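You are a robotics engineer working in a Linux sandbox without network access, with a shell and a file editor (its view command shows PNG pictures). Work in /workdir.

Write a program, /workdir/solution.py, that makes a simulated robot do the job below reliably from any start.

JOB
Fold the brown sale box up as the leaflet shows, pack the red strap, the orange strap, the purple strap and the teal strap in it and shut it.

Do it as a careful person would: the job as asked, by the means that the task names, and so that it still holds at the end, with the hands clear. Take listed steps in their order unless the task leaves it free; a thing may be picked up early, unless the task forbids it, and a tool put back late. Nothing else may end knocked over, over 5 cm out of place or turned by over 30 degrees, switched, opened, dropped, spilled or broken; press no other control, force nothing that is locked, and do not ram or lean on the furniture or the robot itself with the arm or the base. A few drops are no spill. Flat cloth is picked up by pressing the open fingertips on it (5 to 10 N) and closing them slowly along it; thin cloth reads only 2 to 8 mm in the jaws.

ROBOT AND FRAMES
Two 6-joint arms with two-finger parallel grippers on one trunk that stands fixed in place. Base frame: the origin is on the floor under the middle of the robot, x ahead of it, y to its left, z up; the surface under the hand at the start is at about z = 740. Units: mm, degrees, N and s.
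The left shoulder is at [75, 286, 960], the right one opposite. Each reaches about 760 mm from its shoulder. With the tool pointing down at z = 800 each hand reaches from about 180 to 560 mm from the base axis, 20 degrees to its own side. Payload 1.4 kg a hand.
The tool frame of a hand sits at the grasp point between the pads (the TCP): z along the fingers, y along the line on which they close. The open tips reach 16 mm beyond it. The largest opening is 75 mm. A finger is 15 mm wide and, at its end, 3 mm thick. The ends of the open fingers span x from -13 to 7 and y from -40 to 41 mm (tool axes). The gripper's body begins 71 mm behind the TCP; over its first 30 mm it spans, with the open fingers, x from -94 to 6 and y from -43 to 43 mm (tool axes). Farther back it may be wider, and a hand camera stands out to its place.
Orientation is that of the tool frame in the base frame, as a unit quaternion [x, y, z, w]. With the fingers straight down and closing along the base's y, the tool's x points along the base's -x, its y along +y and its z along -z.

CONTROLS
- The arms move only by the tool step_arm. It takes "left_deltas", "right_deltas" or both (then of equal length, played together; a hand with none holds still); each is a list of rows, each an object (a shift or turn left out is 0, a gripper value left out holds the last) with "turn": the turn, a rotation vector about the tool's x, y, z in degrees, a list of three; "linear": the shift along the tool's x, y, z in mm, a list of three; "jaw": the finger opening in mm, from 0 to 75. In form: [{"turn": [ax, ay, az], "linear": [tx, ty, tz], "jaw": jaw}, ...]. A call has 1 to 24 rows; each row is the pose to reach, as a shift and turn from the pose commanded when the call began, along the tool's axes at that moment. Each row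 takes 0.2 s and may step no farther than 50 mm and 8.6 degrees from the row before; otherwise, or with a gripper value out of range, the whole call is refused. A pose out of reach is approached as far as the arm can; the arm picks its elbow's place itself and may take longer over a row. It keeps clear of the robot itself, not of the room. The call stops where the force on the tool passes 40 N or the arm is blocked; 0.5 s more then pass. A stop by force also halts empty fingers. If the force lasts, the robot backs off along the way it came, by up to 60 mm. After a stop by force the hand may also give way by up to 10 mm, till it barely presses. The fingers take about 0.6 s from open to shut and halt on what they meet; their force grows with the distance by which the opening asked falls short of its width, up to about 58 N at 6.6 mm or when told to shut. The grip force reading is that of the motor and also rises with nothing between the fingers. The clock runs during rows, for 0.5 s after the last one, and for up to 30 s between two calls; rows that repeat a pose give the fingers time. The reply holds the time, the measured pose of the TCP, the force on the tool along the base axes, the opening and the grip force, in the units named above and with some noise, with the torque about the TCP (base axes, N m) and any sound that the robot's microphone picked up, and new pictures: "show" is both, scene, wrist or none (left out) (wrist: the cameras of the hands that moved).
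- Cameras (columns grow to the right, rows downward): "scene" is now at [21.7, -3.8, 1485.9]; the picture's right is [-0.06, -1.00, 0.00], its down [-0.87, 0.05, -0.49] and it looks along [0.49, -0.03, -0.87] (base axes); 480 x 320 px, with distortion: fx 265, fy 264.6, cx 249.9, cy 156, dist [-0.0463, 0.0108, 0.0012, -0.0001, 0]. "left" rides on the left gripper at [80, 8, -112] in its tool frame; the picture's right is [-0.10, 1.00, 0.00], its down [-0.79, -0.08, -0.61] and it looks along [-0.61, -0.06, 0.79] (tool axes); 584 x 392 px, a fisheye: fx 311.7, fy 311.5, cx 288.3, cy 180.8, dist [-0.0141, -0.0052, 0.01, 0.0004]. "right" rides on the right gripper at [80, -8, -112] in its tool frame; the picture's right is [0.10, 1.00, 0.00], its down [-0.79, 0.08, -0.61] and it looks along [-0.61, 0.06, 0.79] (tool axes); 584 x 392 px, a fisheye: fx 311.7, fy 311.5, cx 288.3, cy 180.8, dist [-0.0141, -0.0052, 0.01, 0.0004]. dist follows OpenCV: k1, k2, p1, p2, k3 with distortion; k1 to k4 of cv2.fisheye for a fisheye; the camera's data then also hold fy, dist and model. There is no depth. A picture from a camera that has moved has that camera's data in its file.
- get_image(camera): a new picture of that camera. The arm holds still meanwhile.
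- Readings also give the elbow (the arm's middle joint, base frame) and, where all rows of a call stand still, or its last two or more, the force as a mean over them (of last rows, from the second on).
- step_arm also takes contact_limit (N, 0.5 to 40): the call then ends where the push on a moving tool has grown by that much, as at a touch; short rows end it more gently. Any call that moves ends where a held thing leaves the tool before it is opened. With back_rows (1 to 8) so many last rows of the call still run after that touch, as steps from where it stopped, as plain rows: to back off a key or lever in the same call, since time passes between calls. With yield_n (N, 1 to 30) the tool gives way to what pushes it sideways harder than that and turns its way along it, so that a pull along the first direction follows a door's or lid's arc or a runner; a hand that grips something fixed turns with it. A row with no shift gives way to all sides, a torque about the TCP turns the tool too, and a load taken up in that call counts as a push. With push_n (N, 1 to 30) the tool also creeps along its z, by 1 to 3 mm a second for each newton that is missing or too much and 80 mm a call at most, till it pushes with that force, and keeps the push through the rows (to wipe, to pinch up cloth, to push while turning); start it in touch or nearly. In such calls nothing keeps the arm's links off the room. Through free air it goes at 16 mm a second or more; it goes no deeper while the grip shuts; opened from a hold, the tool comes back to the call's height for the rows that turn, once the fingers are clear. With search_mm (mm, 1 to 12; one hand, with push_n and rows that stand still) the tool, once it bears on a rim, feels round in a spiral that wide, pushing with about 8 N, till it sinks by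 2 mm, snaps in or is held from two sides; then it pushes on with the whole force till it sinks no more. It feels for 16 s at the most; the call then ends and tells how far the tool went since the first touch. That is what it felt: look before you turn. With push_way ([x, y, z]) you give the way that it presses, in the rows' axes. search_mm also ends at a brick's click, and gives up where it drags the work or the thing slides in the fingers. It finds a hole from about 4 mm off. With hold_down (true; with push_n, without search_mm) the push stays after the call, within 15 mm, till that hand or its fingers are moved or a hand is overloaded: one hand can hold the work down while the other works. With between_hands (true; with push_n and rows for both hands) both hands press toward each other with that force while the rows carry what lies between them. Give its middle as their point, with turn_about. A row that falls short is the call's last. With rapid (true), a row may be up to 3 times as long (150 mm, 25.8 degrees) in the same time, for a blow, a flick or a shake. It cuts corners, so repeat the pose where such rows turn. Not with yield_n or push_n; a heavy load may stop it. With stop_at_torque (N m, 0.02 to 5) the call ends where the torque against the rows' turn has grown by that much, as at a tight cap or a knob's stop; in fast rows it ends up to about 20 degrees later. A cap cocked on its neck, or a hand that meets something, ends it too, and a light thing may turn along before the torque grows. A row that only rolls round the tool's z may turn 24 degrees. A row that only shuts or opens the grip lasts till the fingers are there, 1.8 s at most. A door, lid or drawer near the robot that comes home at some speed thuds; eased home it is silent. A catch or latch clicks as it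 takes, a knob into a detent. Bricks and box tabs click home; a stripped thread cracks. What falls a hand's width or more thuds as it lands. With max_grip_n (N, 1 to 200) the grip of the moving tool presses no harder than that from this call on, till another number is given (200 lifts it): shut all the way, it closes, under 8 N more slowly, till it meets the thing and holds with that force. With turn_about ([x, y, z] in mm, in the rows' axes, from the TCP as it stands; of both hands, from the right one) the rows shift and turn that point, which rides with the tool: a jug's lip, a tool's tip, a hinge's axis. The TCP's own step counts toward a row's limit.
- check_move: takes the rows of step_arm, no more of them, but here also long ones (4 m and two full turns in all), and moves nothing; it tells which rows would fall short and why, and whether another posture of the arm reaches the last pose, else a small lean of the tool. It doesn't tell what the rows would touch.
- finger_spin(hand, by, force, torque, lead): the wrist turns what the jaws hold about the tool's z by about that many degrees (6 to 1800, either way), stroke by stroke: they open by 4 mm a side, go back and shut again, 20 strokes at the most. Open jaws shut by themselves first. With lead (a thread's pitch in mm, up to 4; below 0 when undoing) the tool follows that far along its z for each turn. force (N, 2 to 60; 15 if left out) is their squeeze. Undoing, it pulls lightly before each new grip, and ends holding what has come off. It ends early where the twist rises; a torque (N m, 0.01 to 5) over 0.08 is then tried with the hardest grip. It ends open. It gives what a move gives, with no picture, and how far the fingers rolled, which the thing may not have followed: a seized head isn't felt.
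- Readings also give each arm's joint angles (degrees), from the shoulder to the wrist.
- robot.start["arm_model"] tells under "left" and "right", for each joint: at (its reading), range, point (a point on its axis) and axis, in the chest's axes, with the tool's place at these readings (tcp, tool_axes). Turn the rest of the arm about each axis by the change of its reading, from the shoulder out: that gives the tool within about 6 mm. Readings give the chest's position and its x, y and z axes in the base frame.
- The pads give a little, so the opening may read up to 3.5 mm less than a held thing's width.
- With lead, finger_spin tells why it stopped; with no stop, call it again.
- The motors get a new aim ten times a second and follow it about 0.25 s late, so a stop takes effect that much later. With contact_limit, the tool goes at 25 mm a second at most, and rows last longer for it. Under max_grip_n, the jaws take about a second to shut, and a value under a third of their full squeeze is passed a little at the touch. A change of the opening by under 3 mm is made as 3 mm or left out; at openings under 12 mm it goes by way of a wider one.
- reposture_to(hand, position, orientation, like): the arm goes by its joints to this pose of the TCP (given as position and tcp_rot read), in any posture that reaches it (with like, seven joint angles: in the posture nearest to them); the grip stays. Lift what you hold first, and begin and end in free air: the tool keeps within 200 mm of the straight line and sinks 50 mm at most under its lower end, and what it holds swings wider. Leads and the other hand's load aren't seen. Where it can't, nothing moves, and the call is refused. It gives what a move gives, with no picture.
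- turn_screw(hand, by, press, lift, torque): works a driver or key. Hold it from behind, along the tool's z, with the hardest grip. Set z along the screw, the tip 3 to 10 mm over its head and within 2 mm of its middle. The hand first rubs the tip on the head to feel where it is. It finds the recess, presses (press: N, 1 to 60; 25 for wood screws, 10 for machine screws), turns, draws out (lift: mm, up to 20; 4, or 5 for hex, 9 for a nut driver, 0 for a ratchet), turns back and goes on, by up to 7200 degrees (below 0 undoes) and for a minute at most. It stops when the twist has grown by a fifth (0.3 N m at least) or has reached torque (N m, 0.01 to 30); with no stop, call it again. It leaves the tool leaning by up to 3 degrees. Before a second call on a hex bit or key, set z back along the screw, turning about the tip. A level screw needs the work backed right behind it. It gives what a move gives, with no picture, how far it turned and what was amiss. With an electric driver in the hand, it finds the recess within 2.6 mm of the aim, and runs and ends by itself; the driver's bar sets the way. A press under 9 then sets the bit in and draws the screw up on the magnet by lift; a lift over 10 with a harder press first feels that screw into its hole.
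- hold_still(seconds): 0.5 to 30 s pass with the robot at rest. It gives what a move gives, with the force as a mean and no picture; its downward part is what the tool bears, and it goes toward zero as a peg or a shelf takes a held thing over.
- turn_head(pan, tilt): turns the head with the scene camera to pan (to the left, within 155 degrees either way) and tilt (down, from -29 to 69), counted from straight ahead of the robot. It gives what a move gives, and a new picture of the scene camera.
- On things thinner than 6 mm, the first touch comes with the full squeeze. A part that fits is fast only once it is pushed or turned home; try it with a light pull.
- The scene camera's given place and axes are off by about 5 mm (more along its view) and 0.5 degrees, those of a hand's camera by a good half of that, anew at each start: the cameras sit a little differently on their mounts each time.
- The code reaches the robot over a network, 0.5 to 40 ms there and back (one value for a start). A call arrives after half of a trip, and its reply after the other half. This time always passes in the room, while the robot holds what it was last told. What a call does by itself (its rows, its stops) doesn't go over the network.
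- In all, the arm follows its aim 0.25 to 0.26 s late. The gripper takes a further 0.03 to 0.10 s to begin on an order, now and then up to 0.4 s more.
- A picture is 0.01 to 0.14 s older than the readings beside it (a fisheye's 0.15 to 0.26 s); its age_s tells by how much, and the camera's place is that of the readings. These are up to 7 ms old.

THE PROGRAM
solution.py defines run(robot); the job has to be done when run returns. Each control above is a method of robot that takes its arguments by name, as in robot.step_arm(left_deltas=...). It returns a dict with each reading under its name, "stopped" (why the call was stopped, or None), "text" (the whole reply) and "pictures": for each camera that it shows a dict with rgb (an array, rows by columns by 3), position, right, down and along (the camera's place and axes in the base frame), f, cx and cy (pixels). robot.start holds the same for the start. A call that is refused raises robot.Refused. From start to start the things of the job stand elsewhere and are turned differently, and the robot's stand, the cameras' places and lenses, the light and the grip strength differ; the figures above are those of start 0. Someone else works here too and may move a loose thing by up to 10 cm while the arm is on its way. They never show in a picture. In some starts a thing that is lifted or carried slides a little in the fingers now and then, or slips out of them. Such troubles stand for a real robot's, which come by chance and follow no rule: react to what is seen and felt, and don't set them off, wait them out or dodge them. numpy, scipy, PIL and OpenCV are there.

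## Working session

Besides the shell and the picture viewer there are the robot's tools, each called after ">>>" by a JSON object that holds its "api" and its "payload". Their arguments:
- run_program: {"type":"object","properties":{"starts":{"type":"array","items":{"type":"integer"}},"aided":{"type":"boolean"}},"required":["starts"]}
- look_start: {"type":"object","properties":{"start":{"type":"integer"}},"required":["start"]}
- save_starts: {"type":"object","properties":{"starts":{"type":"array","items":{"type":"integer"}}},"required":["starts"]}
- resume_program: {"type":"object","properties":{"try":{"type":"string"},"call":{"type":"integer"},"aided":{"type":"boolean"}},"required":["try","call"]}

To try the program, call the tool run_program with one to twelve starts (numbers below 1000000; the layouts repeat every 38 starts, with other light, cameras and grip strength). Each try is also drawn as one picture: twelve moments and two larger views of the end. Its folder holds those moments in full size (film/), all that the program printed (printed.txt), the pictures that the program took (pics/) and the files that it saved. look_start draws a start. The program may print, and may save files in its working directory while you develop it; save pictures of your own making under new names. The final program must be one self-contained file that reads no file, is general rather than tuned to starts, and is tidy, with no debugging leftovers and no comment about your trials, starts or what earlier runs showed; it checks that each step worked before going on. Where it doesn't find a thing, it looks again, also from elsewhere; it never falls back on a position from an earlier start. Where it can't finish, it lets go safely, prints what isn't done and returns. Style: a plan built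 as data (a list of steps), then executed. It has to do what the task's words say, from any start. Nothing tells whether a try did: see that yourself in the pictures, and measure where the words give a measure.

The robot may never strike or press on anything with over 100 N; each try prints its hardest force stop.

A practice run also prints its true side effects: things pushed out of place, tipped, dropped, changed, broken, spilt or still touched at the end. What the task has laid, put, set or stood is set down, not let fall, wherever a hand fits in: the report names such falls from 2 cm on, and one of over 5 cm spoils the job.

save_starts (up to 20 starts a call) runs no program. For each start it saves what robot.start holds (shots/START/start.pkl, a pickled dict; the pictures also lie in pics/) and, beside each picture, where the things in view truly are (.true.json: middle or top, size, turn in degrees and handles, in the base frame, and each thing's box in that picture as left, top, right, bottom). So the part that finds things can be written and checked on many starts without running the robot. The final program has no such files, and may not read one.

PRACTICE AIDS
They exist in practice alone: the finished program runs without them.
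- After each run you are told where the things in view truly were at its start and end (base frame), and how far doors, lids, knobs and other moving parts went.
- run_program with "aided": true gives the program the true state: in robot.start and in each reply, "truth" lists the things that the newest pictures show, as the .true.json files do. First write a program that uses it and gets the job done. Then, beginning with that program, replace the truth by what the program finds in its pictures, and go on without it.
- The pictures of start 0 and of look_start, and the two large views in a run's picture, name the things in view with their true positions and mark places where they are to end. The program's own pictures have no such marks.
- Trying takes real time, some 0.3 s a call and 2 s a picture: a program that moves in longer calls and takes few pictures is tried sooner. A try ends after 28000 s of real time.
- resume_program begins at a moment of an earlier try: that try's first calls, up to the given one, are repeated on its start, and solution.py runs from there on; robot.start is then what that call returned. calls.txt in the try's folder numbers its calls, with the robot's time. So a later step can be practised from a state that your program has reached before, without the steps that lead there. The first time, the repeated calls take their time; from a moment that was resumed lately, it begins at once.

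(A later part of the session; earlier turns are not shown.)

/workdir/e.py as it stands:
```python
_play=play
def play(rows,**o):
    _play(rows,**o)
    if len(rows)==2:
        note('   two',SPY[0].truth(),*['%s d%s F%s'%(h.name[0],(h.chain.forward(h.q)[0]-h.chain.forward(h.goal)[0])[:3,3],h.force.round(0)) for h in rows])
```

```bash
cd /workdir && wc -l src/*.py && cat src/h_ops.py
```

```text
  104 src/a_math.py
   41 src/b_kin.py
   80 src/c_model.py
  109 src/d_view.py
  226 src/e_world.py
  186 src/f_hand.py
  118 src/g_job.py
  537 src/h_ops.py
   54 src/i_plan.py
   89 src/x_dev.py
 1544 total


def find_everything(job):
    """Finds the box, the table's edge and the straps, and has each hand learn its errors by the box."""
    world = job.world
    job.robot.turn_head(pan=0, tilt=60)
    job.edge, job.bare = world.bare_table(job.survey())
    job.work = vec(max(397, job.edge + 85), -90 * world.mirror, 0)
    for colour in STRAPS:
        job.strap(colour)
    for hand, side in ((job.left, 1), (job.right, -1)):
        centre = (apply(inv(TABLE) @ world.box(), (0, 75 + 110 * side * world.mirror, 0)) + (360, 110 * side, 0)) / 2
        views = []
        for shift, R in (((-30, 20 * side, 140), tool(0)), ((-20, -20 * side, 100), tool(-80 * side, -60 * side, 15)),
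                         ((0, 0, 100), tool(40 * side, -30 * side, 20))):
            job.alone(hand).travel(Aim(centre + shift, R, 75), TABLE)
            views.append(hand.view())
        world.calibrate_mount(views)
        if sum(world.update(view) for view in views) < 2:
            raise Trouble(f'the {hand.name} hand does not see the box where the head saw it')


def strap_aim(spot, body, tilt, jaw, up=0, speed=200):
    """The fingers round a strap that lies at this spot, or so much above it."""
    R = tool(body, body, tilt)
    return Aim(spot + (12 + up) * Z + 6 * R[:, 2] + (lowest_corner(R) - 1) * R[:, 0], R, jaw, speed=speed)


def strap_path(spot, body, tilt):
    return [strap_aim(spot, body, tilt, 75, up) for up in (65, 0)]


def pick(job, hand, colour, tilt):
    """Takes a strap by its rim, with the tool leaning outward by tilt."""
    for _ in range(4):
        spot = job.strap(colour)
        body = hand.outward(spot, TABLE)
        job.alone(hand).travel(strap_aim(spot, body, tilt, 75, 65), TABLE)
        view = hand.view()
        job.world.age(hand.name, hand.q)
        seen, _ = job.world.find_strap(view, colour), job.straps.pop(colour)
        if seen is None:
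            continue
        job.straps[colour] = seen
        if np.linalg.norm(seen - spot) < 25:
            break
    else:
        raise Trouble(f'the {colour} strap is not where it was')
    hand.go(strap_aim(seen, body, tilt, 75, 24), within=TABLE)
    hand.settle(2)
    del job.straps[colour]
    hand.go(strap_aim(seen, body, tilt, 75, speed=60), strap_aim(seen, body, tilt, 0), within=TABLE, rest=7, max_grip_n=20)
    hand.go(strap_aim(seen, body, tilt, 0, 15, speed=80), within=TABLE, rest=1)
    hand.carries = (colour, tilt, seen)
    check_grip(hand)


def check_grip(hand):
    if not 1.5 * STRAP_RADIUS < hand.width < 2.3 * STRAP_RADIUS:
        colour, hand.carries = hand.carries[0], None
        raise Trouble(f'the {colour} strap is not in the fingers')


def carry(hand, spot, body, within=None):
    hand.travel(strap_aim(spot, body, hand.carries[1], 0, 62), within)
    check_grip(hand)


def set_down(hand, spot, body, within=None):
    """Lowers the strap that the hand carries onto the spot, and lets go of it there."""
    tilt = hand.carries[1]
    hand.go(strap_aim(spot, body, tilt, 0, 28, speed=120), within=within)
    hand.settle(2)
    check_grip(hand)
    hand.go(strap_aim(spot, body, tilt, 0, speed=60), within=within, rest=2)
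    hand.carries, jaw = None, hand.width + 11
    hand.go(strap_aim(spot, body, tilt, jaw), within=within)
    hand.go(strap_aim(spot, body, tilt, jaw, 20, speed=80), strap_aim(spot, body, tilt, jaw, 65), within=within)


def clearance(job, points):
    """How far points on the table are from all that the blank sweeps on its way to the work place,
    and from where the fingers need room there."""
    world, least = job.world, np.inf
    blank = [((-SIDE_EDGE, -INNER), (SIDE_EDGE, 290)), ((-SIDE, -INNER_EDGE), (SIDE, FLAP_EDGE))]
    for part in np.linspace(0, 1, 9):
        local = apply(inv(world.box(world.x[:3] + part * (job.work - world.x[:3]))) @ TABLE, points)[..., :2]
        for low, high in blank + [((-25, -260), (45, -INNER_EDGE))] * int(part):
            least = np.minimum(least, np.linalg.norm(local - np.clip(local, low, high), axis=-1))
    return least


def free_spot(job, hand, colour):
    """Bare table near a strap, within easy reach and clear of the work and of the other straps."""
    distance = lambda spot: np.linalg.norm(GRID[..., :2] - spot[:2], axis=2)
    others = np.min([distance(job.strap(other)) for other in STRAPS if other != colour], 0)
    own = job.strap(colour)
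    bare = np.maximum(job.bare, np.where(distance(own) < 100, np.minimum(job.bare + 90, 45), 0))
    cost = distance(own) + 20 * sum(np.maximum(0, short) for short in (
        60 - clearance(job, GRID), 90 - others, 50 - bare, job.edge + 60 - GRID[..., 0], np.abs(GRID[..., 1]) - 400,
        np.abs(distance(hand.chain.points[0]) - 370) - 120))
    return GRID[np.unravel_index(cost.argmin(), cost.shape)]


def make_room(job):
    """Moves aside each strap that lies in the way of the folding, or too far off to be packed from there."""
    for colour in STRAPS:
        for _ in range(2):
            put_back(job)
            spot = job.strap(colour)
            hand = job.nearest(spot)
            path = lambda spot, tilt: strap_path(spot, hand.outward(spot, TABLE), tilt)
            if clearance(job, spot) > STRAP_RADIUS + 15 and hand.room(path(spot, 16), TABLE) > 5:
                break
            target = free_spot(job, hand, colour)
            tilt = hand.choose((0, 8, 16, 24, 32, 39, 46), lambda t: path(spot, t) + path(target, t), TABLE)
            pick(job, hand, colour, tilt)
            carry(hand, target, hand.outward(target, TABLE), TABLE)
            set_down(hand, target, hand.outward(target, TABLE), TABLE)
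            seen = job.world.find_strap(hand.view(), colour)
            if seen is None:
                raise Trouble(f'the {colour} strap is not where it was put')
            job.straps[colour] = seen


def put_back(job):
    """Sets a strap that is still in a hand down where it was taken from."""
    for hand in job.hands:
        if hand.carries:
            spot = hand.carries[2]
            carry(hand, spot, hand.outward(spot, TABLE), TABLE)
            set_down(hand, spot, hand.outward(spot, TABLE), TABLE)


def is_square(job, shift, turn):
    off = job.world.x[:3] - job.work
    return np.linalg.norm(off[:2]) < shift and abs(np.degrees(off[2])) < turn


def square_up(job):
    """Slides the box to where both arms reach all round it, with a fingertip of each hand pressed on it."""
    world = job.world
    for _ in range(5):
        if is_square(job, 12, 3):
            return
        on_table = lambda p, x=None: apply(inv(TABLE) @ world.box(x), p)
        on_lid = [(x, y, CARD) for y in (255, 225, 195) for x in (0, 40)]
        places = {job.hand(FRONT_END): (0, -30, CARD),
                  job.hand(LID_END): next((p for p in on_lid if on_table(p)[0] > job.edge + 35), on_lid[-1])}
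        tools = {}
        for hand, place in places.items():
            ends = [on_table(place), on_table(place, job.work)]
            body = hand.outward(np.mean(ends, 0), TABLE)
            tools[hand] = hand.choose([tool(body, body, tilt) for tilt in (0, 8, 16, 24, 32, 40)],
                                      lambda R: [Aim(p + up * Z, R, 0) for p in ends for up in (0, 70)], TABLE)
            hand.travel(Aim(ends[0] + 70 * Z, tools[hand], 0), TABLE)
            job.look(hand)
        steps = np.abs((job.work - world.x[:3]) * (1, 1, 200)).sum() / 12
        slip = np.clip(.3 * (job.work - world.x[:3]), (-10, -10, -.08), (10, 10, .08))
        poses = np.linspace(world.x[:3], job.work + slip, 3 + int(steps))
        paths = {hand: np.array([on_table(place, x) for x in poses]) for hand, place in places.items()}
        tip = lambda hand, k, up=0, **options: Aim(paths[hand][k] + up * Z, tools[hand], 0, **options)
        together = lambda aims, rest: play({hand: hand.rows(aims(hand), TABLE, rest) for hand in paths})
        together(lambda hand: [tip(hand, 0, 8, speed=100)], 3)
        together(lambda hand: [tip(hand, 0, speed=30), tip(hand, 0, push=-10 * Z)], 2)
        together(lambda hand: [tip(hand, k + 1, push=5 * unit(way) - 10 * Z)
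                               for k, way in enumerate(np.diff(paths[hand], axis=0))], 2)
        together(lambda hand: [tip(hand, -1), tip(hand, -1, 70, speed=120)], 3)
        world.x[world.BOX] = job.work
        world.loosen(12, 4)
        for hand in places:
            job.look(hand)
    raise Trouble('the box does not slide into place')


class Bender:
    """Bends a panel up with one hand.  One fingertip pins the card down inside the crease, while the
    other takes the panel by its edge.  The tool rolls about the pin to raise that other finger."""

    def __init__(self, hand, name, along, body, roll, held=False):
        _, crease, self.way, outline = PANELS[name]
        self.hand, self.name, self.upright, self.roll, self.held = hand, name, tool(body), roll, held
        self.crease = vec(*crease, 0) + along * np.abs(np.cross(self.way, Z))
        self.length = ((np.array(outline) - crease) @ self.way[:2]).max()
        self.finger = -int(np.sign(self.upright[:, 1] @ self.way))
        self.stand(0)
        self.press = np.interp(np.linalg.norm(hand.from_shoulder(self.pin)[:2]), (320, 440), (19, 23))

    def stand(self, rest):
        """Puts the pin as far in as the open jaws span, with the panel resting at this angle."""
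        self.inside = min(70.5 - self.length * cos(rest) - 2 * (rest > 20), 54)
        self.pin, self.radius = self.crease - self.inside * self.way + CARD * Z, min(self.inside - 14, .72 * self.length)

    def rolled(self, roll):
        return rot(np.cross(self.way, Z), roll) @ self.upright

    def above(self, height, roll=0, out=0, speed=200):
        return Aim(self.pin + height * Z + out * self.way, self.rolled(roll), 75, self.finger, speed=speed)

    def pinned(self, roll, jaw, share=1., **options):
        return Aim(self.pin, self.rolled(roll), jaw, self.finger, -share * self.press * Z, **options)

    def on_face(self, angle):
        """A place on the outside of the panel, when that stands at this angle."""
        return self.crease + CARD / 2 * Z + rot(np.cross(self.way, Z), angle) @ (self.radius * self.way - CARD / 2 * Z)

    def outer(self, angle, roll, jaw, up=0, **options):
        return Aim(self.on_face(angle) + up * Z, self.rolled(roll), jaw, -self.finger, **options)

    def pin_at(self):
        return self.hand.tip(self.pinned(0, self.hand.width))

    def span(self, roll, angle):
        """The opening at which the outer finger holds the panel at this angle."""
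        if angle < 90 + roll:
            return self.inside * cos(roll) + self.length * cos(angle - roll) + 1.4 * (sin(angle - roll) - sin(roll))
        return (self.inside * sin(angle) + 1.4 * (1 + cos(angle))) / sin(angle - roll)

    def come_down(self, rest):
        """Straddles the panel and presses the pin down; a flat panel needs the outer finger on the table."""
        self.stand(rest)
        hand, top, out = self.hand, self.length * sin(rest), 6 * (rest >= 55)
        roll = np.interp(rest, (5, 9, 20), (-4.3, -1, 0))
        hand.go(self.above(top + 9, roll, out, 80))
        hand.settle(1, 3)
        if out:
            hand.go(self.above(top - 15, roll, out, 80), rest=0)
        if rest > 8:
            hand.go(self.above(6, roll, 0, 80))
            hand.settle()
        hand.go(self.above(0, roll, 0, 30), *[self.pinned(roll, 75, share) for share in (.3, .55, .75, .9, 1)], rest=1)
        if abs(self.pin_at()[2] - CARD) > 7:
            raise Trouble('the fingertip does not bear on the card')
        return roll

    def pry(self, rest, most):
        """Lifts a low panel by the friction on its edge; returns the roll and the angle that it ends at."""
        hand, first, flat = self.hand, self.come_down(rest), rest < 8
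        span = self.inside + self.length * cos(rest) - 2
        hand.go(self.pinned(first, self.length + 3 if flat else span - 6, span=span), max_grip_n=11)
        if rest < 30:
            self.inside, self.pin[:2] = hand.width + 1.5 - self.length * cos(rest), self.pin_at()[:2]
        angle = lambda roll: roll + asin(sin(rest) + (2 * flat + self.inside * sin(roll)) / self.length)
        reach = hand.choose(range(self.roll, 20, -4), lambda roll: [self.pinned(roll, 45)])
        last = max([roll for roll in range(reach + 1) if angle(roll) <= most], default=0)
        rolls = [roll for roll in (first + 2, 3, 6, *range(10, self.roll, 5)) if roll < last] + [last]
        spans = [min(hand.width, self.span(roll, angle(roll)) - 2) for roll in rolls]
        hand.go(*[self.pinned(roll, span - 5, span=span, speed=30 if roll < 11 else 50)
                  for roll, span in zip(rolls, spans)], rest=1)
        return last, angle(last)

    def close_over(self, roll, most):
        """Shuts the jaws on a panel that stands steep enough to slide on the finger; returns its angle."""
        reached = min(90 + roll + asin((self.inside * cos(roll) - 7) / self.length), most)
        span = self.span(roll, reached)
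        spans = np.linspace(self.hand.width, span, max(2, int((self.hand.width - span) / 3.1) + 1))[1:]
        self.hand.go(*[self.pinned(roll, span) for span in spans], rest=4, max_grip_n=30)
        return reached

    def release(self, roll):
        self.hand.go(*[self.pinned(roll, jaw) for jaw in np.linspace(self.hand.width + 4, 75, 4)],
                     self.pinned(0, 75, .5), self.above(70, speed=120), rest=2)

    def lay_over(self, rest, most, force):
        """Sweeps a steep panel over with the outer fingertip on its face, and presses it down with that tip."""
        self.come_down(rest)
        reaches = [self.on_face(angle) - self.pin for angle in (100, 112, 124, 136, 146, 154)]
        path = [(asin(v[2] / np.linalg.norm(v)), np.linalg.norm(v)) for v in reaches]
        path = [*np.linspace((0, 75), path[0], 6)[1:-1], *path]
        self.hand.go(*[self.pinned(roll, jaw, .9, speed=70) for roll, jaw in path], rest=2, max_grip_n=25)
        roll, jaw = path[-1]
        self.hand.go(*[self.outer(angle, roll, jaw, push=-push * Z)
                       for angle, roll, push in np.linspace((154, roll, 16), (most, 3, force), 6)[1:]], rest=8, max_grip_n=60)
        self.hand.go(self.outer(142, 3, jaw, speed=60), self.outer(120, 3, (jaw + 75) / 2, speed=100),
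                     *[self.outer(angle, 3, 75, up, speed=100) for angle, up in ((95, 0), (65, 0), (65, 40))],
                     self.above(70), rest=2)

    def push_over(self, rest, most, force):
        """Does the same with shut fingers and no pin, where the other hand holds the box."""
        self.radius = .76 * self.length
        shut = lambda angle, out=0, up=0, **options: Aim(
            self.on_face(angle) + (2.6 * sin(angle) + out) * self.way + up * Z, self.upright, 0, **options)
        self.hand.go(shut(rest, 20, 40), rest=2)
        self.hand.go(shut(rest, 20, speed=100), rest=1, max_grip_n=30)
        self.hand.go(*[shut(angle, push=-inward * self.way, speed=70) for angle, inward in np.linspace((rest, 0), (138, 2), 7)],
                     shut(most - 4, push=-4 * self.way - 3 * Z), rest=2)
        self.hand.go(*[shut(most, push=-4.5 * self.way - share * force * Z) for share in (.4, .6, .8, 1)], rest=8)
        self.hand.go(*[shut(angle, speed=100) for angle in (most - 8, 125, 105, 85)], shut(65, 8), shut(65, 8, 40),
                     self.above(70), rest=2)


def bend(job, bender, wanted, most):
    """Bends a panel, by up to `most` degrees, till it rests at the wanted angle or more."""
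    name, force = bender.name, 16
    bender.hand.travel(bender.above(70))
    for _ in range(10):
        job.look(bender.hand)
        rest = job.angle(name)
        if rest >= wanted:
            return
        if not is_square(job, 35, 12):
            raise Trouble('the box has slid away')
        job.world.expect(name, rest + 25, 25)
        if rest < 55:
            roll, reached = bender.pry(rest, most)
            if reached - roll > 68 and most > 120:
                reached = bender.close_over(roll, most)
            bender.release(roll)
            job.world.expect(name, max(rest, .5 * reached), 15)
        else:
            (bender.push_over if bender.held else bender.lay_over)(rest, most, force)
            force = min(force + 4, 27)
            job.world.expect(name, 85, 12)
            for ear in family(name)[1:]:
                job.world.expect(ear, -10, 8)
    raise Trouble(f'the {name} panel does not stay up')


def fold_side(job, name):
    bend(job, Bender(job.hold('by the lid'), name, -30, 90, roll=44, held=True), 84, 152)


def lift_inner_wall(job):
    bend(job, Bender(job.alone(job.hand(FRONT_END)), 'inner', -15, 0, roll=30), 13, 62)


def crease_on_lid(job, name, along, body, wanted, most):
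    bend(job, Bender(job.alone(job.hand(LID_END)), name, along, body, roll=44), wanted, most)


def tuck_ear(job, side, end):
    """Turns an ear in: one finger swings it square, then the other takes it round against the side wall."""
    mark = '+' if side > 0 else '-'
    name, most = ('back ear' + mark, 170) if end == LID_END else ('front ear' + mark, 166)
    hand = job.hold('by the front' if end == LID_END else 'by the lid')
    lean = max(0, 42 / np.tan(np.radians(job.world.angles()['side' + mark])))

    def aim(R, out, along, z, jaw, finger, speed):
        tip = vec(side * (SIDE + out), end * (EAR + along), z) - (6.5 - lowest_corner(R)) * R[:, 0]
        return Aim(tip, R, jaw, finger * side * int(np.sign(R[0, 1])), speed=speed)

    def swing(R, a, z=10, speed=70):
        out = np.interp(a, (0, 30), (lean, 0)) - 44 * sin(a) + 1.4 * cos(a)
        return aim(R, out, 44 * cos(a) + 1.4 * sin(a), z, 65, 1, speed)

    def squeeze(R, a, z=28, speed=70, along=None):
        wall = np.interp(a, (135, 155), (lean, 1))
        out = wall - 46 * sin(a) + np.interp(a, (45, 90, 135), (5.5, 2, -1.4))
        jaw = (wall + np.interp(a, (30, 80, 130, 150), (7, 16, 16, 1.5)) - out) / abs(R[0, 1])
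        return aim(R, out, along or 46 * cos(a) + 1.4 * sin(a), z, jaw, -1, speed)

    R = hand.choose([tool(end * body, -end * 90, tilt) for tilt in (0, 10, 20, 30) for body in (85, 78, 71, 64)],
                    lambda R: [swing(R, -35, 70), swing(R, 95), squeeze(R, 20), squeeze(R, most), squeeze(R, 60, 70)])
    hand.travel(swing(R, -30, 70, 200))
    for _ in range(4):
        job.look(hand)
        rest = job.angle(name)
        if rest >= 76:
            return
        job.world.expect(name, 65, 35)
        if rest < 35:
            first = min(rest, -15) - 14 - .7 * (90 - abs(bearing(-R[:, 0]))) * (side * end < 0)
            hand.go(swing(R, first, 70, 200), rest=2)
            hand.go(swing(R, first, 10, 100), *[swing(R, a) for a in np.linspace(first, 98, 12)[1:]], rest=1)
            hand.go(swing(R, 65, 15, 100), swing(R, 35, 25, 100), aim(R, -20, 66, 28, 65, 1, 150), rest=0)
        else:
            hand.go(squeeze(R, 20, 70, 200, 66), rest=2)
        hand.go(squeeze(R, 20, 28, 150, 66), *[squeeze(R, a) for a in np.linspace(20, most, 16)], rest=4, max_grip_n=25)
        hand.go(*[squeeze(R, a) for a in (145, 130, 110, 85, 65)], squeeze(R, 65, 70, 150))
        job.world.expect('side' + mark, 86, 4)
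        for ear in family('side' + mark)[1:]:
            job.world.expect(ear, 80 if ear == name else job.world.angles()[ear], 20 if ear == name else 2)
    raise Trouble(f'the {name} does not stay in')


def true_up(job, side):
    """Nudges a side wall just past upright, so that its ears lie level under the front wall's top."""
    name = 'side+' if side > 0 else 'side-'
    hand, crease = job.hold('by the lid'), vec(side * SIDE, -30, 0)
    aim = lambda R, out, z, speed=200: Aim(crease + (side * (out + 4.4), 0, z), R, 0, speed=speed)
    R = hand.choose([tool(90, hand.outward(crease), tilt) for tilt in (0, 8, 16, 24, 32)],
                    lambda R: [aim(R, 16, 80), aim(R, -4, 40)])
    hand.travel(aim(R, 16, 80))
    hand.go(aim(R, 16, 40, 100), aim(R, -4, 40, 40), rest=2)
    hand.go(aim(R, 10, 40, 40), aim(R, 10, 80, 150))
    job.world.expect(name, 88, 5)
    job.look(hand)
    if job.world.angles()[name] < 80:
        raise Trouble(f'the {name} panel leans outward')


def roll_front(job):
    """Raises the front wall, rolls its top and the inner wall over the ears, and presses the tabs home."""
    world, hand = job.world, job.hold('from behind')
    aim = lambda y, z, tilt, jaw=0, speed=70, push=(0, 0, 0): Aim((0, y, z), tool(0, 90, tilt), jaw, 1, push, speed=speed)

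    def on_inner(top, inner, down, tilt, force):
        """A fingertip on the inner wall, so far down it, and the other behind the front wall."""
        _, y, z = apply(placed(dict(front=91, top=top, inner=inner))['inner'], (0, -INNER - down, 0))
        jaw = (y + FRONT + np.interp(top + inner, (90, 115), (6, 0))) / cos(tilt)
        return aim(y, z, tilt, jaw, 40, force * (Y * cos(top + inner) - Z * sin(top + inner)))

    hand.travel(aim(-212, 50, 40, speed=200))
    job.look(hand)
    hand.go(aim(-208, 8, 45))
    hand.settle()
    for name, angle in dict(front=50, top=45, inner=50).items():
        world.expect(name, angle, 25)
    radius = lambda a: np.interp(a, (0, 30, 85), (90, 82, 78))
    hand.go(aim(-200, 3, 45), aim(-180, 3, 45),
            *[aim(-FRONT - radius(a) * cos(a), 1.4 + radius(max(a, 30)) * sin(a), np.interp(a, (30, 105), (45, 25)))
              for a in (8, 15, 25, 40, 55, 70, 85, 97)], rest=1)
    for stretch in (((22, 20, 24, 25, 2), (35, 20, 24, 25, 3), (50, 20, 25, 22, 3), (65, 20, 26, 18, 3)),
                    ((80, 20, 28, 15, 3), (88, 25, 32, 10, 3)), ((90, 35, 36, 5, 3), (90, 45, 39, 2, 3)),
                    ((90, 55, 40, 0, 3), (90, 62, 40, 0, 3))):
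        hand.go(*[on_inner(*at) for at in stretch], rest=2, max_grip_n=25)
    clicks, wall = hand.clicks, lambda z, jaw=0, **options: Aim((0, -83, z), tool(0), jaw, **options)
    for squeeze in (45, 50, 58, 58):
        hand.go(Aim((0, -88.1, 15), tool(0), 0, -1), rest=10, max_grip_n=squeeze)
        for ease in (15, 7):
            hand.go(wall(15), rest=5, max_grip_n=ease)
        hand.go(wall(8, push=-10 * Z, speed=15))
        if hand.clicks > clicks:
            break
    hand.go(wall(9, 30), max_grip_n=25)
    hand.go(wall(75, 30), wall(75), rest=5)
    if hand.clicks == clicks:
        raise Trouble('the tabs of the inner wall did not click home')
    hand.settle()
    hand.go(wall(53, speed=40), wall(53, push=-22 * Z))
    hand.go(wall(53), wall(90, speed=100), wall(90, 75), rest=4)
    for name in ('top', 'inner', 'side+', 'side-', 'front ear+', 'front ear-'):
        world.expect(name, 90, 1.5)
    world.expect('front', 85, 15)
    job.look(hand)
    if job.angle('front') < 82:
        raise Trouble('the front wall has sprung back')


def behind_lid(angle, x=0, up=135, out=0, body=0, roll=0, jaw=0, push=(0, 0, 0), speed=100):
    """A fingertip on the outside of the lid, which has swung by this angle: first with the back wall,
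    then on its own."""
    T = placed(dict(back=min(angle, 90), lid=max(angle - 90, 0)))['lid']
    R = rot(-X, np.interp(angle, (35, 90, 170), (62, 48, 45))) @ rot(-Y, roll) @ tool(body)
    return Aim(apply(T, (x, LID + up, -out)), R, jaw, -1 if body > -45 else 1, push, speed=speed)


def get_under_lid(job, hand):
    low = job.angle('back') - 8
    hand.travel(Aim((0, 330, 110), behind_lid(0).R, 0))
    hand.go(Aim((0, 320, min(behind_lid(low).tip[2], 110)), behind_lid(0).R, 0, speed=100), rest=1)
    return np.linspace(low, 85, 6)


def raise_back(job):
    """Lifts the lid off the table by a wing, then pushes the back wall upright from behind."""
    world, hand = job.world, job.hold('by the base')

    def at_wing(angle, jaw, up=0, wide=0, speed=100):
        R = tool(-90, 90, np.interp(angle, (0, 68), (-15, 10)))
        return Aim(apply(placed(dict(back=angle))['lid'], (.5 - WING - wide / 2, 240, 24)) + (12 - up) * R[:, 2],
                   R, jaw + wide, speed=speed)

    wide = (WING_EDGE - WING) * cos(world.angles()['wing-'])
    if job.angle('back') < 10:
        hand.travel(at_wing(0, 30, 60, wide, 200))
        job.look(hand)
        hand.go(at_wing(0, 30, 0, wide))
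        hand.go(at_wing(0, 0, speed=30), rest=7, max_grip_n=15)
        for _ in range(3):
            if hand.width > 7:
                hand.wait(5)
        world.expect('back', 17, 8)
        world.expect('wing-', 55, 8)
        hand.go(*[at_wing(angle, 0) for angle in np.linspace(0, 68, 7)[1:]], rest=8)
        hand.go(*[at_wing(angle, 0) for angle in (55, 41, 28)], at_wing(28, 30, 0, wide, 50))
        hand.go(at_wing(28, 30, 70, wide))
        job.look(hand)
        if job.angle('back') < 10:
            raise Trouble('the lid has not come off the table')
    angles = get_under_lid(job, hand)
    world.expect('back', 38, 12)
    hand.go(*[behind_lid(angle) for angle in (*angles, 100)], rest=20)
    hand.go(*[behind_lid(angle) for angle in (80, 60, 40, 28)], Aim((0, 330, 110), behind_lid(0).R, 0))
    job.survey()
    if job.angle('back') < 25:
        raise Trouble('the back wall has not been up')


def pack(job, colour):
    """Lays a strap flat in a free corner of the box."""
    world = job.world
    hand = next((hand for hand in job.hands if hand.carries), None) or job.nearest(job.strap(colour))
    end = LID_END if hand is job.hand(LID_END) else FRONT_END
    corners = [vec(30 * side, 30 * row * end, CARD) for row in (1, -1) for side in (1, -1)]
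    corner = next(c for c in corners if all(np.linalg.norm(c - taken) > 1 for taken in job.packed.values()))
    body = -45 * end
    if not hand.carries:
        spot = apply(inv(world.box()) @ TABLE, job.strap(colour))
        pick(job, hand, colour, hand.choose((0, 8, 16, 24, 30), lambda tilt: strap_path(
            spot, hand.outward(spot), tilt) + strap_path(corner, body, tilt)))
    carry(hand, corner, body)
    job.look(hand)
    set_down(hand, corner, body)
    seen = world.find_strap(job.look(hand), colour)
    if seen is None or np.linalg.norm(apply(inv(world.box()) @ TABLE, seen) - corner) > 18:
        raise Trouble(f'the {colour} strap does not lie in its corner')
    job.packed[colour] = corner


def shut(job):
    """Swings the lid down.  The hand's second finger tucks the springy wing in, which then holds the
    lid shut, and the flap slides in along the fingers that hold the rim."""
    world, hand = job.world, job.hold('by the rim')
    across = lambda angle, x, roll=30, **options: behind_lid(angle, x, 120, body=-90, roll=roll, jaw=50, **options)
    angles = get_under_lid(job, hand)
    world.expect('back', 65, 15)
    world.expect('lid', 50, 25)
    hand.go(*[behind_lid(angle) for angle in angles], behind_lid(90, -20, 130, body=-40),
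            behind_lid(95, -40, 125, body=-90), across(105, -60, 10), across(115, -60))
    hand.go(across(115, -45, push=2 * X, speed=50), across(115, -33, push=3 * X, speed=50))
    for stretch in ([across(angle, -33, push=3 * X) for angle in (125, 135, 143, 152)],
                    [across(152, -40), across(152, -40, -5), across(152, 20, -5), across(152, 20, 0), across(162, 20, 0)],
                    [across(168, 20, 0)], [across(173, 20, 0)]):
        hand.go(*stretch)
        if np.linalg.norm(hand.force) > 16:
            raise Trouble('the lid jams')
    rim = HOLDS['by the rim'][2]
    hand.other.go(Aim((0, -88, 58), rim, 75, speed=50), Aim((0, -130, 75), rim, 75), rest=0)
    hand.go(across(177, 20, 0), across(181, 20, 0), across(181, 20, 0, push=-8 * Z), rest=20)
    hand.go(across(181, 20, 0), across(181, 20, 0, out=10, speed=30), across(181, 20, 0, out=40), rest=0)
    world.expect('back', 90, 2)
    world.expect('lid', 88, 8)
    world.expect('wing-', 88, 2)
    job.survey()
    if job.angle('lid') < 85:
        raise Trouble('the lid has sprung open')
```

```bash
cd /workdir && cat src/g_job.py src/i_plan.py src/f_hand.py; cat mk.sh
```

```text
LID_END, FRONT_END = 1, -1
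STRAPS = ('red', 'orange', 'purple', 'teal')

# Ways to hold the box down: the end whose hand does it, the place, the tool, the opening, the force.
HOLDS = {'by the front': (FRONT_END, (0, -121, CARD), tool(90, 90, 38), 75, 12),
         'by the lid': (LID_END, (0, 150, CARD), tool(-90, -90, 35), 75, 15),
         'from behind': (LID_END, (0, 28, CARD), tool(-90, -90, 40), 75, 20),
         'by the base': (FRONT_END, (0, -30, CARD), tool(90, 90, 25), 60, 18),
         'by the rim': (FRONT_END, (0, -83.5, 53), tool(90, 90, 48), 75, 13)}


class Job:
    """The two hands and what they know of the table."""

    def __init__(self, robot):
        self.robot, self.world = robot, World(robot.start)
        self.left, self.right = self.hands = [Hand(robot, self.world, name) for name in HANDS]
        self.left.other, self.right.other = self.right, self.left
        self.found, self.seen, self.edge, self.bare, self.work = False, None, None, None, None
        self.straps, self.packed = {}, {}

    def hand(self, end):
        return self.left if end * self.world.mirror > 0 else self.right

    def aside(self, hand, x, y):
        side = 1 if hand is self.left else -1
        hand.travel(Aim((x, side * y, 240), tool(-side * 20), 0 if hand.carries else 75), TABLE)

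    def park(self, hand):
        if hand.post != 'parked':
            self.aside(hand, 240, 340)
            hand.post = 'parked'

    def alone(self, hand):
        self.park(hand.other)
        return hand

    def hold(self, how):
        """Has one hand hold the box down; returns the other."""
        end, place, R, jaw, force = HOLDS[how]
        hand, place = self.hand(end), vec(*place)
        if hand.post != how:
            self.alone(hand).travel(Aim(place + 70 * Z, R, jaw))
            self.look(hand)
            hand.go(Aim(place + 6 * Z, R, jaw, speed=100))
            hand.settle(1.5)
            press = Aim(place, R, jaw, push=-force * Z)
            hand.go(Aim(place, R, jaw, speed=30), press, rest=1)
            if abs(hand.tip(press)[2] - place[2]) > 7:
                raise Trouble(f'the hand does not bear on the box {how}')
            hand.post = how
        return hand.other

    def views(self):
        """The table from the head, with the arms out of the way, and then from each hand."""
        for hand in self.hands:
            self.park(hand)
        yield Picture(self.robot.get_image(camera='scene')['pictures']['scene'])
        for hand in self.hands:
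            for place in ((300, 340), (400, 280), (380, 100)):
                self.aside(hand, *place)
                yield hand.view()
            self.park(hand)

    def survey(self):
        """Finds the box, wherever it is now; returns the view that shows it."""
        for view in self.views():
            self.seen = view
            self.world.loosen()
            if self.found and self.world.update(view):
                return view
            yaw = np.degrees(self.world.x[2])
            self.world.search_box(view, yaw + np.arange(-45, 46, 3) if self.found else np.arange(0, 360, 4))
            if self.world.update(view):
                self.found = True
                return view
        raise Trouble('the box is nowhere to be seen')

    def look(self, hand):
        """Checks the box and its creases in a picture from this hand."""
        view = self.seen = hand.view()
        for shift, turn in ((2, 1), (10, 4)):
            self.world.loosen(shift, turn)
            if self.world.update(view):
                return view
        raise Trouble('the box is not where it was')

    def angle(self, name):
        """The angle of a crease in the last view, also if that is far from what was expected."""
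        if name in self.world.unsure():
            self.world.expect(name, 50, 35)
            self.world.update(self.seen)
        if name in self.world.unsure():
            raise Trouble(f'the {name} panel does not show')
        return self.world.angles()[name]

    def strap(self, colour):
        """Where a strap was last seen; it is looked for if that is not known."""
        if colour not in self.straps:
            spots = (self.world.find_strap(view, colour) for view in self.views())
            spot = next((spot for spot in spots if spot is not None), None)
            if spot is None:
                raise Trouble(f'the {colour} strap is nowhere to be seen')
            self.straps[colour] = spot
        return self.straps[colour]

    def nearest(self, spot):
        return self.left if spot[1] > 0 else self.right

    def let_go(self):
        """Takes both hands off the box; a strap stays in its hand."""
        for hand in sorted(self.hands, key=lambda hand: hand.post in HOLDS):
            if not hand.carries and hand.jaw < hand.width + 3:
                hand.jaw = min(hand.width + 15, 75)
                hand.wait(3)
            self.park(hand)


Step = namedtuple('Step', 'text action arguments', defaults=[()])

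PLAN = [
    Step('find the box and the straps', find_everything),
    Step('move the straps out of the way', make_room),
    Step('slide the blank within reach', square_up),
    Step('fold the far side up', fold_side, ('side+',)),
    Step('fold the near side up', fold_side, ('side-',)),
    Step('lift the edge of the inner wall', lift_inner_wall),
    Step('turn the far back ear in', tuck_ear, (1, LID_END)),
    Step('turn the near back ear in', tuck_ear, (-1, LID_END)),
    Step('turn the far front ear in', tuck_ear, (1, FRONT_END)),
    Step('turn the near front ear in', tuck_ear, (-1, FRONT_END)),
    Step('set the near side upright', true_up, (-1,)),
    Step('set the far side upright', true_up, (1,)),
    Step('roll the front wall over the ears and lock it', roll_front),
    Step('crease the flap', crease_on_lid, ('flap', 0, 0, 85, 168)),
    Step('crease the far wing', crease_on_lid, ('wing+', 225, -90, 87, 168)),
    Step('crease the near wing', crease_on_lid, ('wing-', 225, -90, 38, 92)),
    Step('fold the back wall up', raise_back),
    *[Step(f'pack the {colour} strap', pack, (colour,)) for colour in STRAPS],
    Step('shut the lid', shut)]
TRIES = 4


def carry_out(job, step):
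    """Does a step, which checks itself; after trouble the hands let go and the box is found anew."""
    for attempt in range(TRIES):
        try:
            if attempt:
                job.let_go()
                job.survey()
                if step.action not in (find_everything, make_room, square_up, raise_back, pack, shut) \
                        and not is_square(job, 25, 8):
                    make_room(job)
                    square_up(job)
            step.action(job, *step.arguments)
            return True
        except (Trouble, job.robot.Refused) as trouble:
            print(f'Trouble in "{step.text}": {trouble}')
    return False


def run(robot):
    job = Job(robot)
    done = next((k for k, step in enumerate(PLAN) if not carry_out(job, step)), len(PLAN))
    for finish in (put_back, Job.let_go):
        try:
            finish(job)
        except (Trouble, robot.Refused) as trouble:
            print(f'Trouble in letting go: {trouble}')
    print('Not done: ' + '; '.join(step.text for step in PLAN[done:]) if PLAN[done:] else 'The box is packed and shut.')


class Aim:
    """Where a fingertip is to be and how the tool is to stand, the opening, and the force with
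    which the tip is to press.  finger: -1 or 1 for the tip on that side of the tool's y, 0 for
    the point between the tips.  span: the opening that the jaws will truly have, if it differs."""

    def __init__(self, tip, R, jaw, finger=0, push=(0, 0, 0), span=None, speed=200):
        self.tip, self.R, self.jaw, self.push, self.speed = vec(*tip), R, np.clip(jaw, 0, 75), vec(*push), speed
        self.point = vec(lowest_corner(R), finger * (self.jaw if span is None else span) / 2, 16)

    def pose(self, within):
        return within @ frame(self.R, self.tip - self.R @ self.point) @ handed(within)


def lowest_corner(R):
    """Tool x of the place on a fingertip's end that meets the table first."""
    return 1.2 - np.clip(35 * R[2, 0], -5.2, 5.2)


class Hand:
    """Moves one arm to true poses: its joint offsets, friction and softness are made up for.
    Aims are in the box frame unless another is named."""
    LAG = np.radians([.22, .9, .55, .55, .48, .42])
    STIFF = vec(80, 80, 80, 10, 10, 10) * 1000

    def __init__(self, robot, world, name):
        self.robot, self.world, self.name, self.chain = robot, world, name, world.chain[name]
        self.other = self.post = self.carries = None
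        self.clicks, self.jaw, self.in_step = 0, 75., False
        self.read(robot.start)
        self.forget()

    def read(self, reply):
        get = lambda key: reply[f'{self.name}_{key}']
        self.reading = frame(Rotation.from_quat(get('tcp_rot')).as_matrix(), get('position'))
        self.q = self.chain.solve(self.reading, np.radians(get('joint angles'))[Chain.JOINTS], np.full(6, -1.))[0]
        self.width, self.force = get('grip_width'), vec(*get('force'))

    def forget(self):
        """Gives up the goal: the arm is to stay where it is."""
        self.goal, self.sent, self.lag, self.load, self.push = self.q, self.q, np.zeros(6), np.zeros(6), np.zeros(3)

    def command_anew(self):
        """Rows count from the last command, which is unknown at the start and after a stop: this sets it."""
        T = self.chain.forward(self.sent)[0]
        try:
            self.read(self.robot.reposture_to(
                hand=self.name, position=T[:3, 3].tolist(), like=np.insert(np.degrees(self.sent), 2, 0).tolist(),
                orientation=Rotation.from_matrix(T[:3, :3]).as_quat().tolist()))
            self.in_step = True
        except self.robot.Refused:
            pass

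    def frame(self, within):
        return self.world.box() if within is None else within

    def tip(self, aim, within=None):
        """Where the point of the tool that this aim speaks of is now."""
        within = self.frame(within)
        return apply(inv(within) @ self.world.tool(self.name, self.q) @ handed(within), aim.point)

    def from_shoulder(self, place, within=None):
        return vec(*place) - apply(inv(self.frame(within)), self.chain.points[0])

    def outward(self, place, within=None):
        return bearing(self.from_shoulder(place, within))

    def room(self, aims, within=None):
        """Degrees that the joints have to spare at the worst of these aims."""
        q, least = None, np.inf
        for aim in aims:
            q, room = self.world.joints(self.name, aim.pose(self.frame(within)), q)
            least = min(least, room)
        return least

    def choose(self, options, aims_for, within=None):
        """The first option whose aims the arm reaches with room to spare, else the best one."""
        rooms = []
        for option in options:
            rooms.append(self.room(aims_for(option), within))
            if rooms[-1] > 5:
                break
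        if max(rooms) < -3:
            raise Trouble(f'the {self.name} hand does not reach that far')
        return options[int(np.argmax(rooms))]

    def rows(self, aims, within=None, rest=3, exact=True):
        """Joint commands and openings that lead through the aims and rest there for some rows.  The
        jaws answer sooner than the arm, so they get their orders a row later."""
        within, commands, jaws = self.frame(within), [], [self.jaw]
        goal, lag, load, push = self.goal, self.lag, self.load, self.push
        for aim in aims:
            start, end = self.world.tool(self.name, goal), aim.pose(within)
            point = apply(handed(within), aim.point)
            a, b, turn = apply(start, point), apply(end, point), gap(end, start)[3:]
            first, change = push, within[:3, :3] @ aim.push - push
            count = int(np.ceil(max(1, 5 * np.linalg.norm(b - a) / aim.speed, np.linalg.norm(change) / 8,
                                    np.degrees(np.linalg.norm(turn)) / min(7, aim.speed / 10))))
            for part in np.arange(1, count + 1) / count:
                R, push = expm(turn * part) @ start[:3, :3], first + change * part
                q, room = self.world.joints(self.name, frame(R, a + (b - a) * part - R @ point), goal)
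                if exact and room < -8:
                    raise Trouble(f'the {self.name} hand does not reach that far')
                q = np.clip(q, *(self.chain.limits + np.radians([1, -1])).T)
                bend = self.chain.forward(q)[1].T @ np.r_[push, np.cross(R @ point, push)] / self.STIFF
                goal, load, lag = q, bend, np.clip(lag + 3 * (q + bend - goal - load), -self.LAG, self.LAG)
                commands.append(goal + load + lag)
                jaws.append(aim.jaw)
        self.goal, self.lag, self.load, self.push, self.jaw, self.post = goal, lag, load, push, jaws[-1], None
        rest = max(rest, jaws[-1] != jaws[-2])
        return list(zip(commands + commands[-1:] * rest, jaws + jaws[-1:] * rest))

    def go(self, *aims, within=None, rest=3, **options):
        play({self: self.rows(aims, within, rest)}, **options)

    def travel(self, aim, within=None, rest=3):
        """Up, over the box and down to the aim; the wrist turns the way round that its joints allow."""
        start, end = self.world.tool(self.name, self.goal), aim.pose(self.frame(within))
        a, b = (apply(inv(TABLE) @ T, (lowest_corner(T), 0, 16)) for T in (start, end))
        rows = self.rows([Aim(a, start[:3, :3], self.jaw)], TABLE, 0) if self.push.any() else []
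        if np.linalg.norm(gap(end, start) * (1, 1, 0, 60, 60, 60)) > 45:
            line, marks = np.linspace(a, b, 7), apply(inv(TABLE) @ self.world.box(), self.world.marks()[0])
            near = np.linalg.norm(marks[:, None, :2] - line[:, :2], axis=2).min(1) < 110
            lift = lambda p: np.r_[p[:2], max(p[2], marks[near, 2].max(initial=40) + 30)]
            joints = np.linspace(self.goal, self.world.joints(self.name, end)[0], 7)
            turns = [self.world.tool(self.name, q)[:3, :3] for q in joints]
            ways = zip(np.linspace(lift(a), lift(b), 7), turns, [self.jaw] + 6 * [aim.jaw])
            rows += self.rows([Aim(*way) for way in ways], TABLE, 0, exact=False)
        play({self: rows + self.rows([aim], within, rest)})

    def settle(self, good=1., tries=2):
        """Works off what friction has left of the way to the goal."""
        for _ in range(tries):
            J, short, lag = self.chain.forward(self.q)[1], self.goal - self.q, self.sent - self.q
            if np.linalg.norm(J[:3] @ short) < good:
                break
            way, matters = np.sign(short), np.abs(short) * np.linalg.norm(J[:3], axis=0) > .4
            self.lag = np.where(matters, way * np.maximum(way * lag, .8 * self.LAG), lag - short)
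            play({self: [(self.goal + self.lag, self.jaw)] * 3})

    def wait(self, rows, **options):
        play({self: [(self.sent, self.jaw)] * rows}, **options)

    def view(self):
        return Picture(self.robot.get_image(camera=self.name)['pictures'][self.name], self)


def play(rows, **options):
    """Sends joint commands for one hand or both.  Card that slides out from between the fingers
    stops the rows, and so may a lagging arm; then they are taken up again."""
    first, lagged = next(iter(rows)), False
    while any(rows.values()):
        for hand in (first, first.other):
            if not hand.in_step:
                hand.command_anew()
        deltas, sent, left = {}, {hand: hand.sent for hand in rows}, []
        while len(left) < 24 and any(rows.values()):
            whole = True
            for hand, commands in rows.items():
                q, jaw = commands[0] if commands else (sent[hand], hand.jaw)
                d = gap(hand.chain.forward(q)[0], hand.chain.forward(sent[hand])[0])
                parts = int(max(np.linalg.norm(d[:3]) / 48, np.degrees(np.linalg.norm(d[3:])) / 8.3)) + 1
                sent[hand], whole = sent[hand] + (q - sent[hand]) / parts, whole and parts == 1
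                D = inv(hand.chain.forward(hand.sent)[0]) @ hand.chain.forward(sent[hand])[0]
                deltas.setdefault(hand.name + '_deltas', []).append(
                    dict(linear=D[:3, 3].tolist(), turn=np.degrees(logm(D[:3, :3])).tolist(), jaw=float(jaw)))
            left.append(rows)
            rows = {hand: commands[whole:] for hand, commands in rows.items()}
        reply = first.robot.step_arm(**deltas, **options)
        first.read(reply), first.other.read(reply)
        first.clicks += len(re.findall('click', ''.join(re.findall('heard.*', reply['text']))))
        for hand in rows:
            hand.sent = sent[hand]
        stop = reply['stopped'] or next(iter(re.findall('.*out of reach.*', reply['text'])), None)
        if stop:
            first.in_step = first.other.in_step = False
            lags = 'blocked' in stop and not lagged and all(np.linalg.norm(hand.force) < 15 for hand in rows)
            row, lagged = re.search(r'row (\d+)', stop), lagged or lags
            if not (row and (lags or 'held thing left' in stop)):
                for hand in rows:
                    hand.forget()
                raise Trouble(stop)
            rows = left[min(int(row[1]), len(left)) - 1]
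            for hand, commands in rows.items():
                hand.sent = commands[0][0] if commands else hand.sent
#!/bin/bash
# mk.sh LAST_STEP [state.pkl] : dev build (e.py appended if EXP=1)
cd /workdir
cat src/[a-i]_*.py > lib.py
cat lib.py src/x_dev.py > solution.py
if [ -n "$2" ]; then python3 - "$2" >> solution.py <<'P'
import sys,base64,zlib,pickle
print("import base64,zlib\nSTATE=pickle.loads(zlib.decompress(base64.b64decode(%r)))"%base64.b64encode(zlib.compress(open(sys.argv[1],'rb').read())))
print('resume at call',pickle.load(open(sys.argv[1],'rb'))['spy']['n'],file=sys.stderr)
P
else echo "STATE=None" >> solution.py; fi
echo "TRIES=${TRIES:-4}; VERB[0]=${VERB:-0}" >> solution.py
echo "def go(job,k): steps(job,k,$1)" >> solution.py
if [ -n "$EXP" ]; then cat e.py >> solution.py; fi
python3 -m py_compile solution.py; date
```

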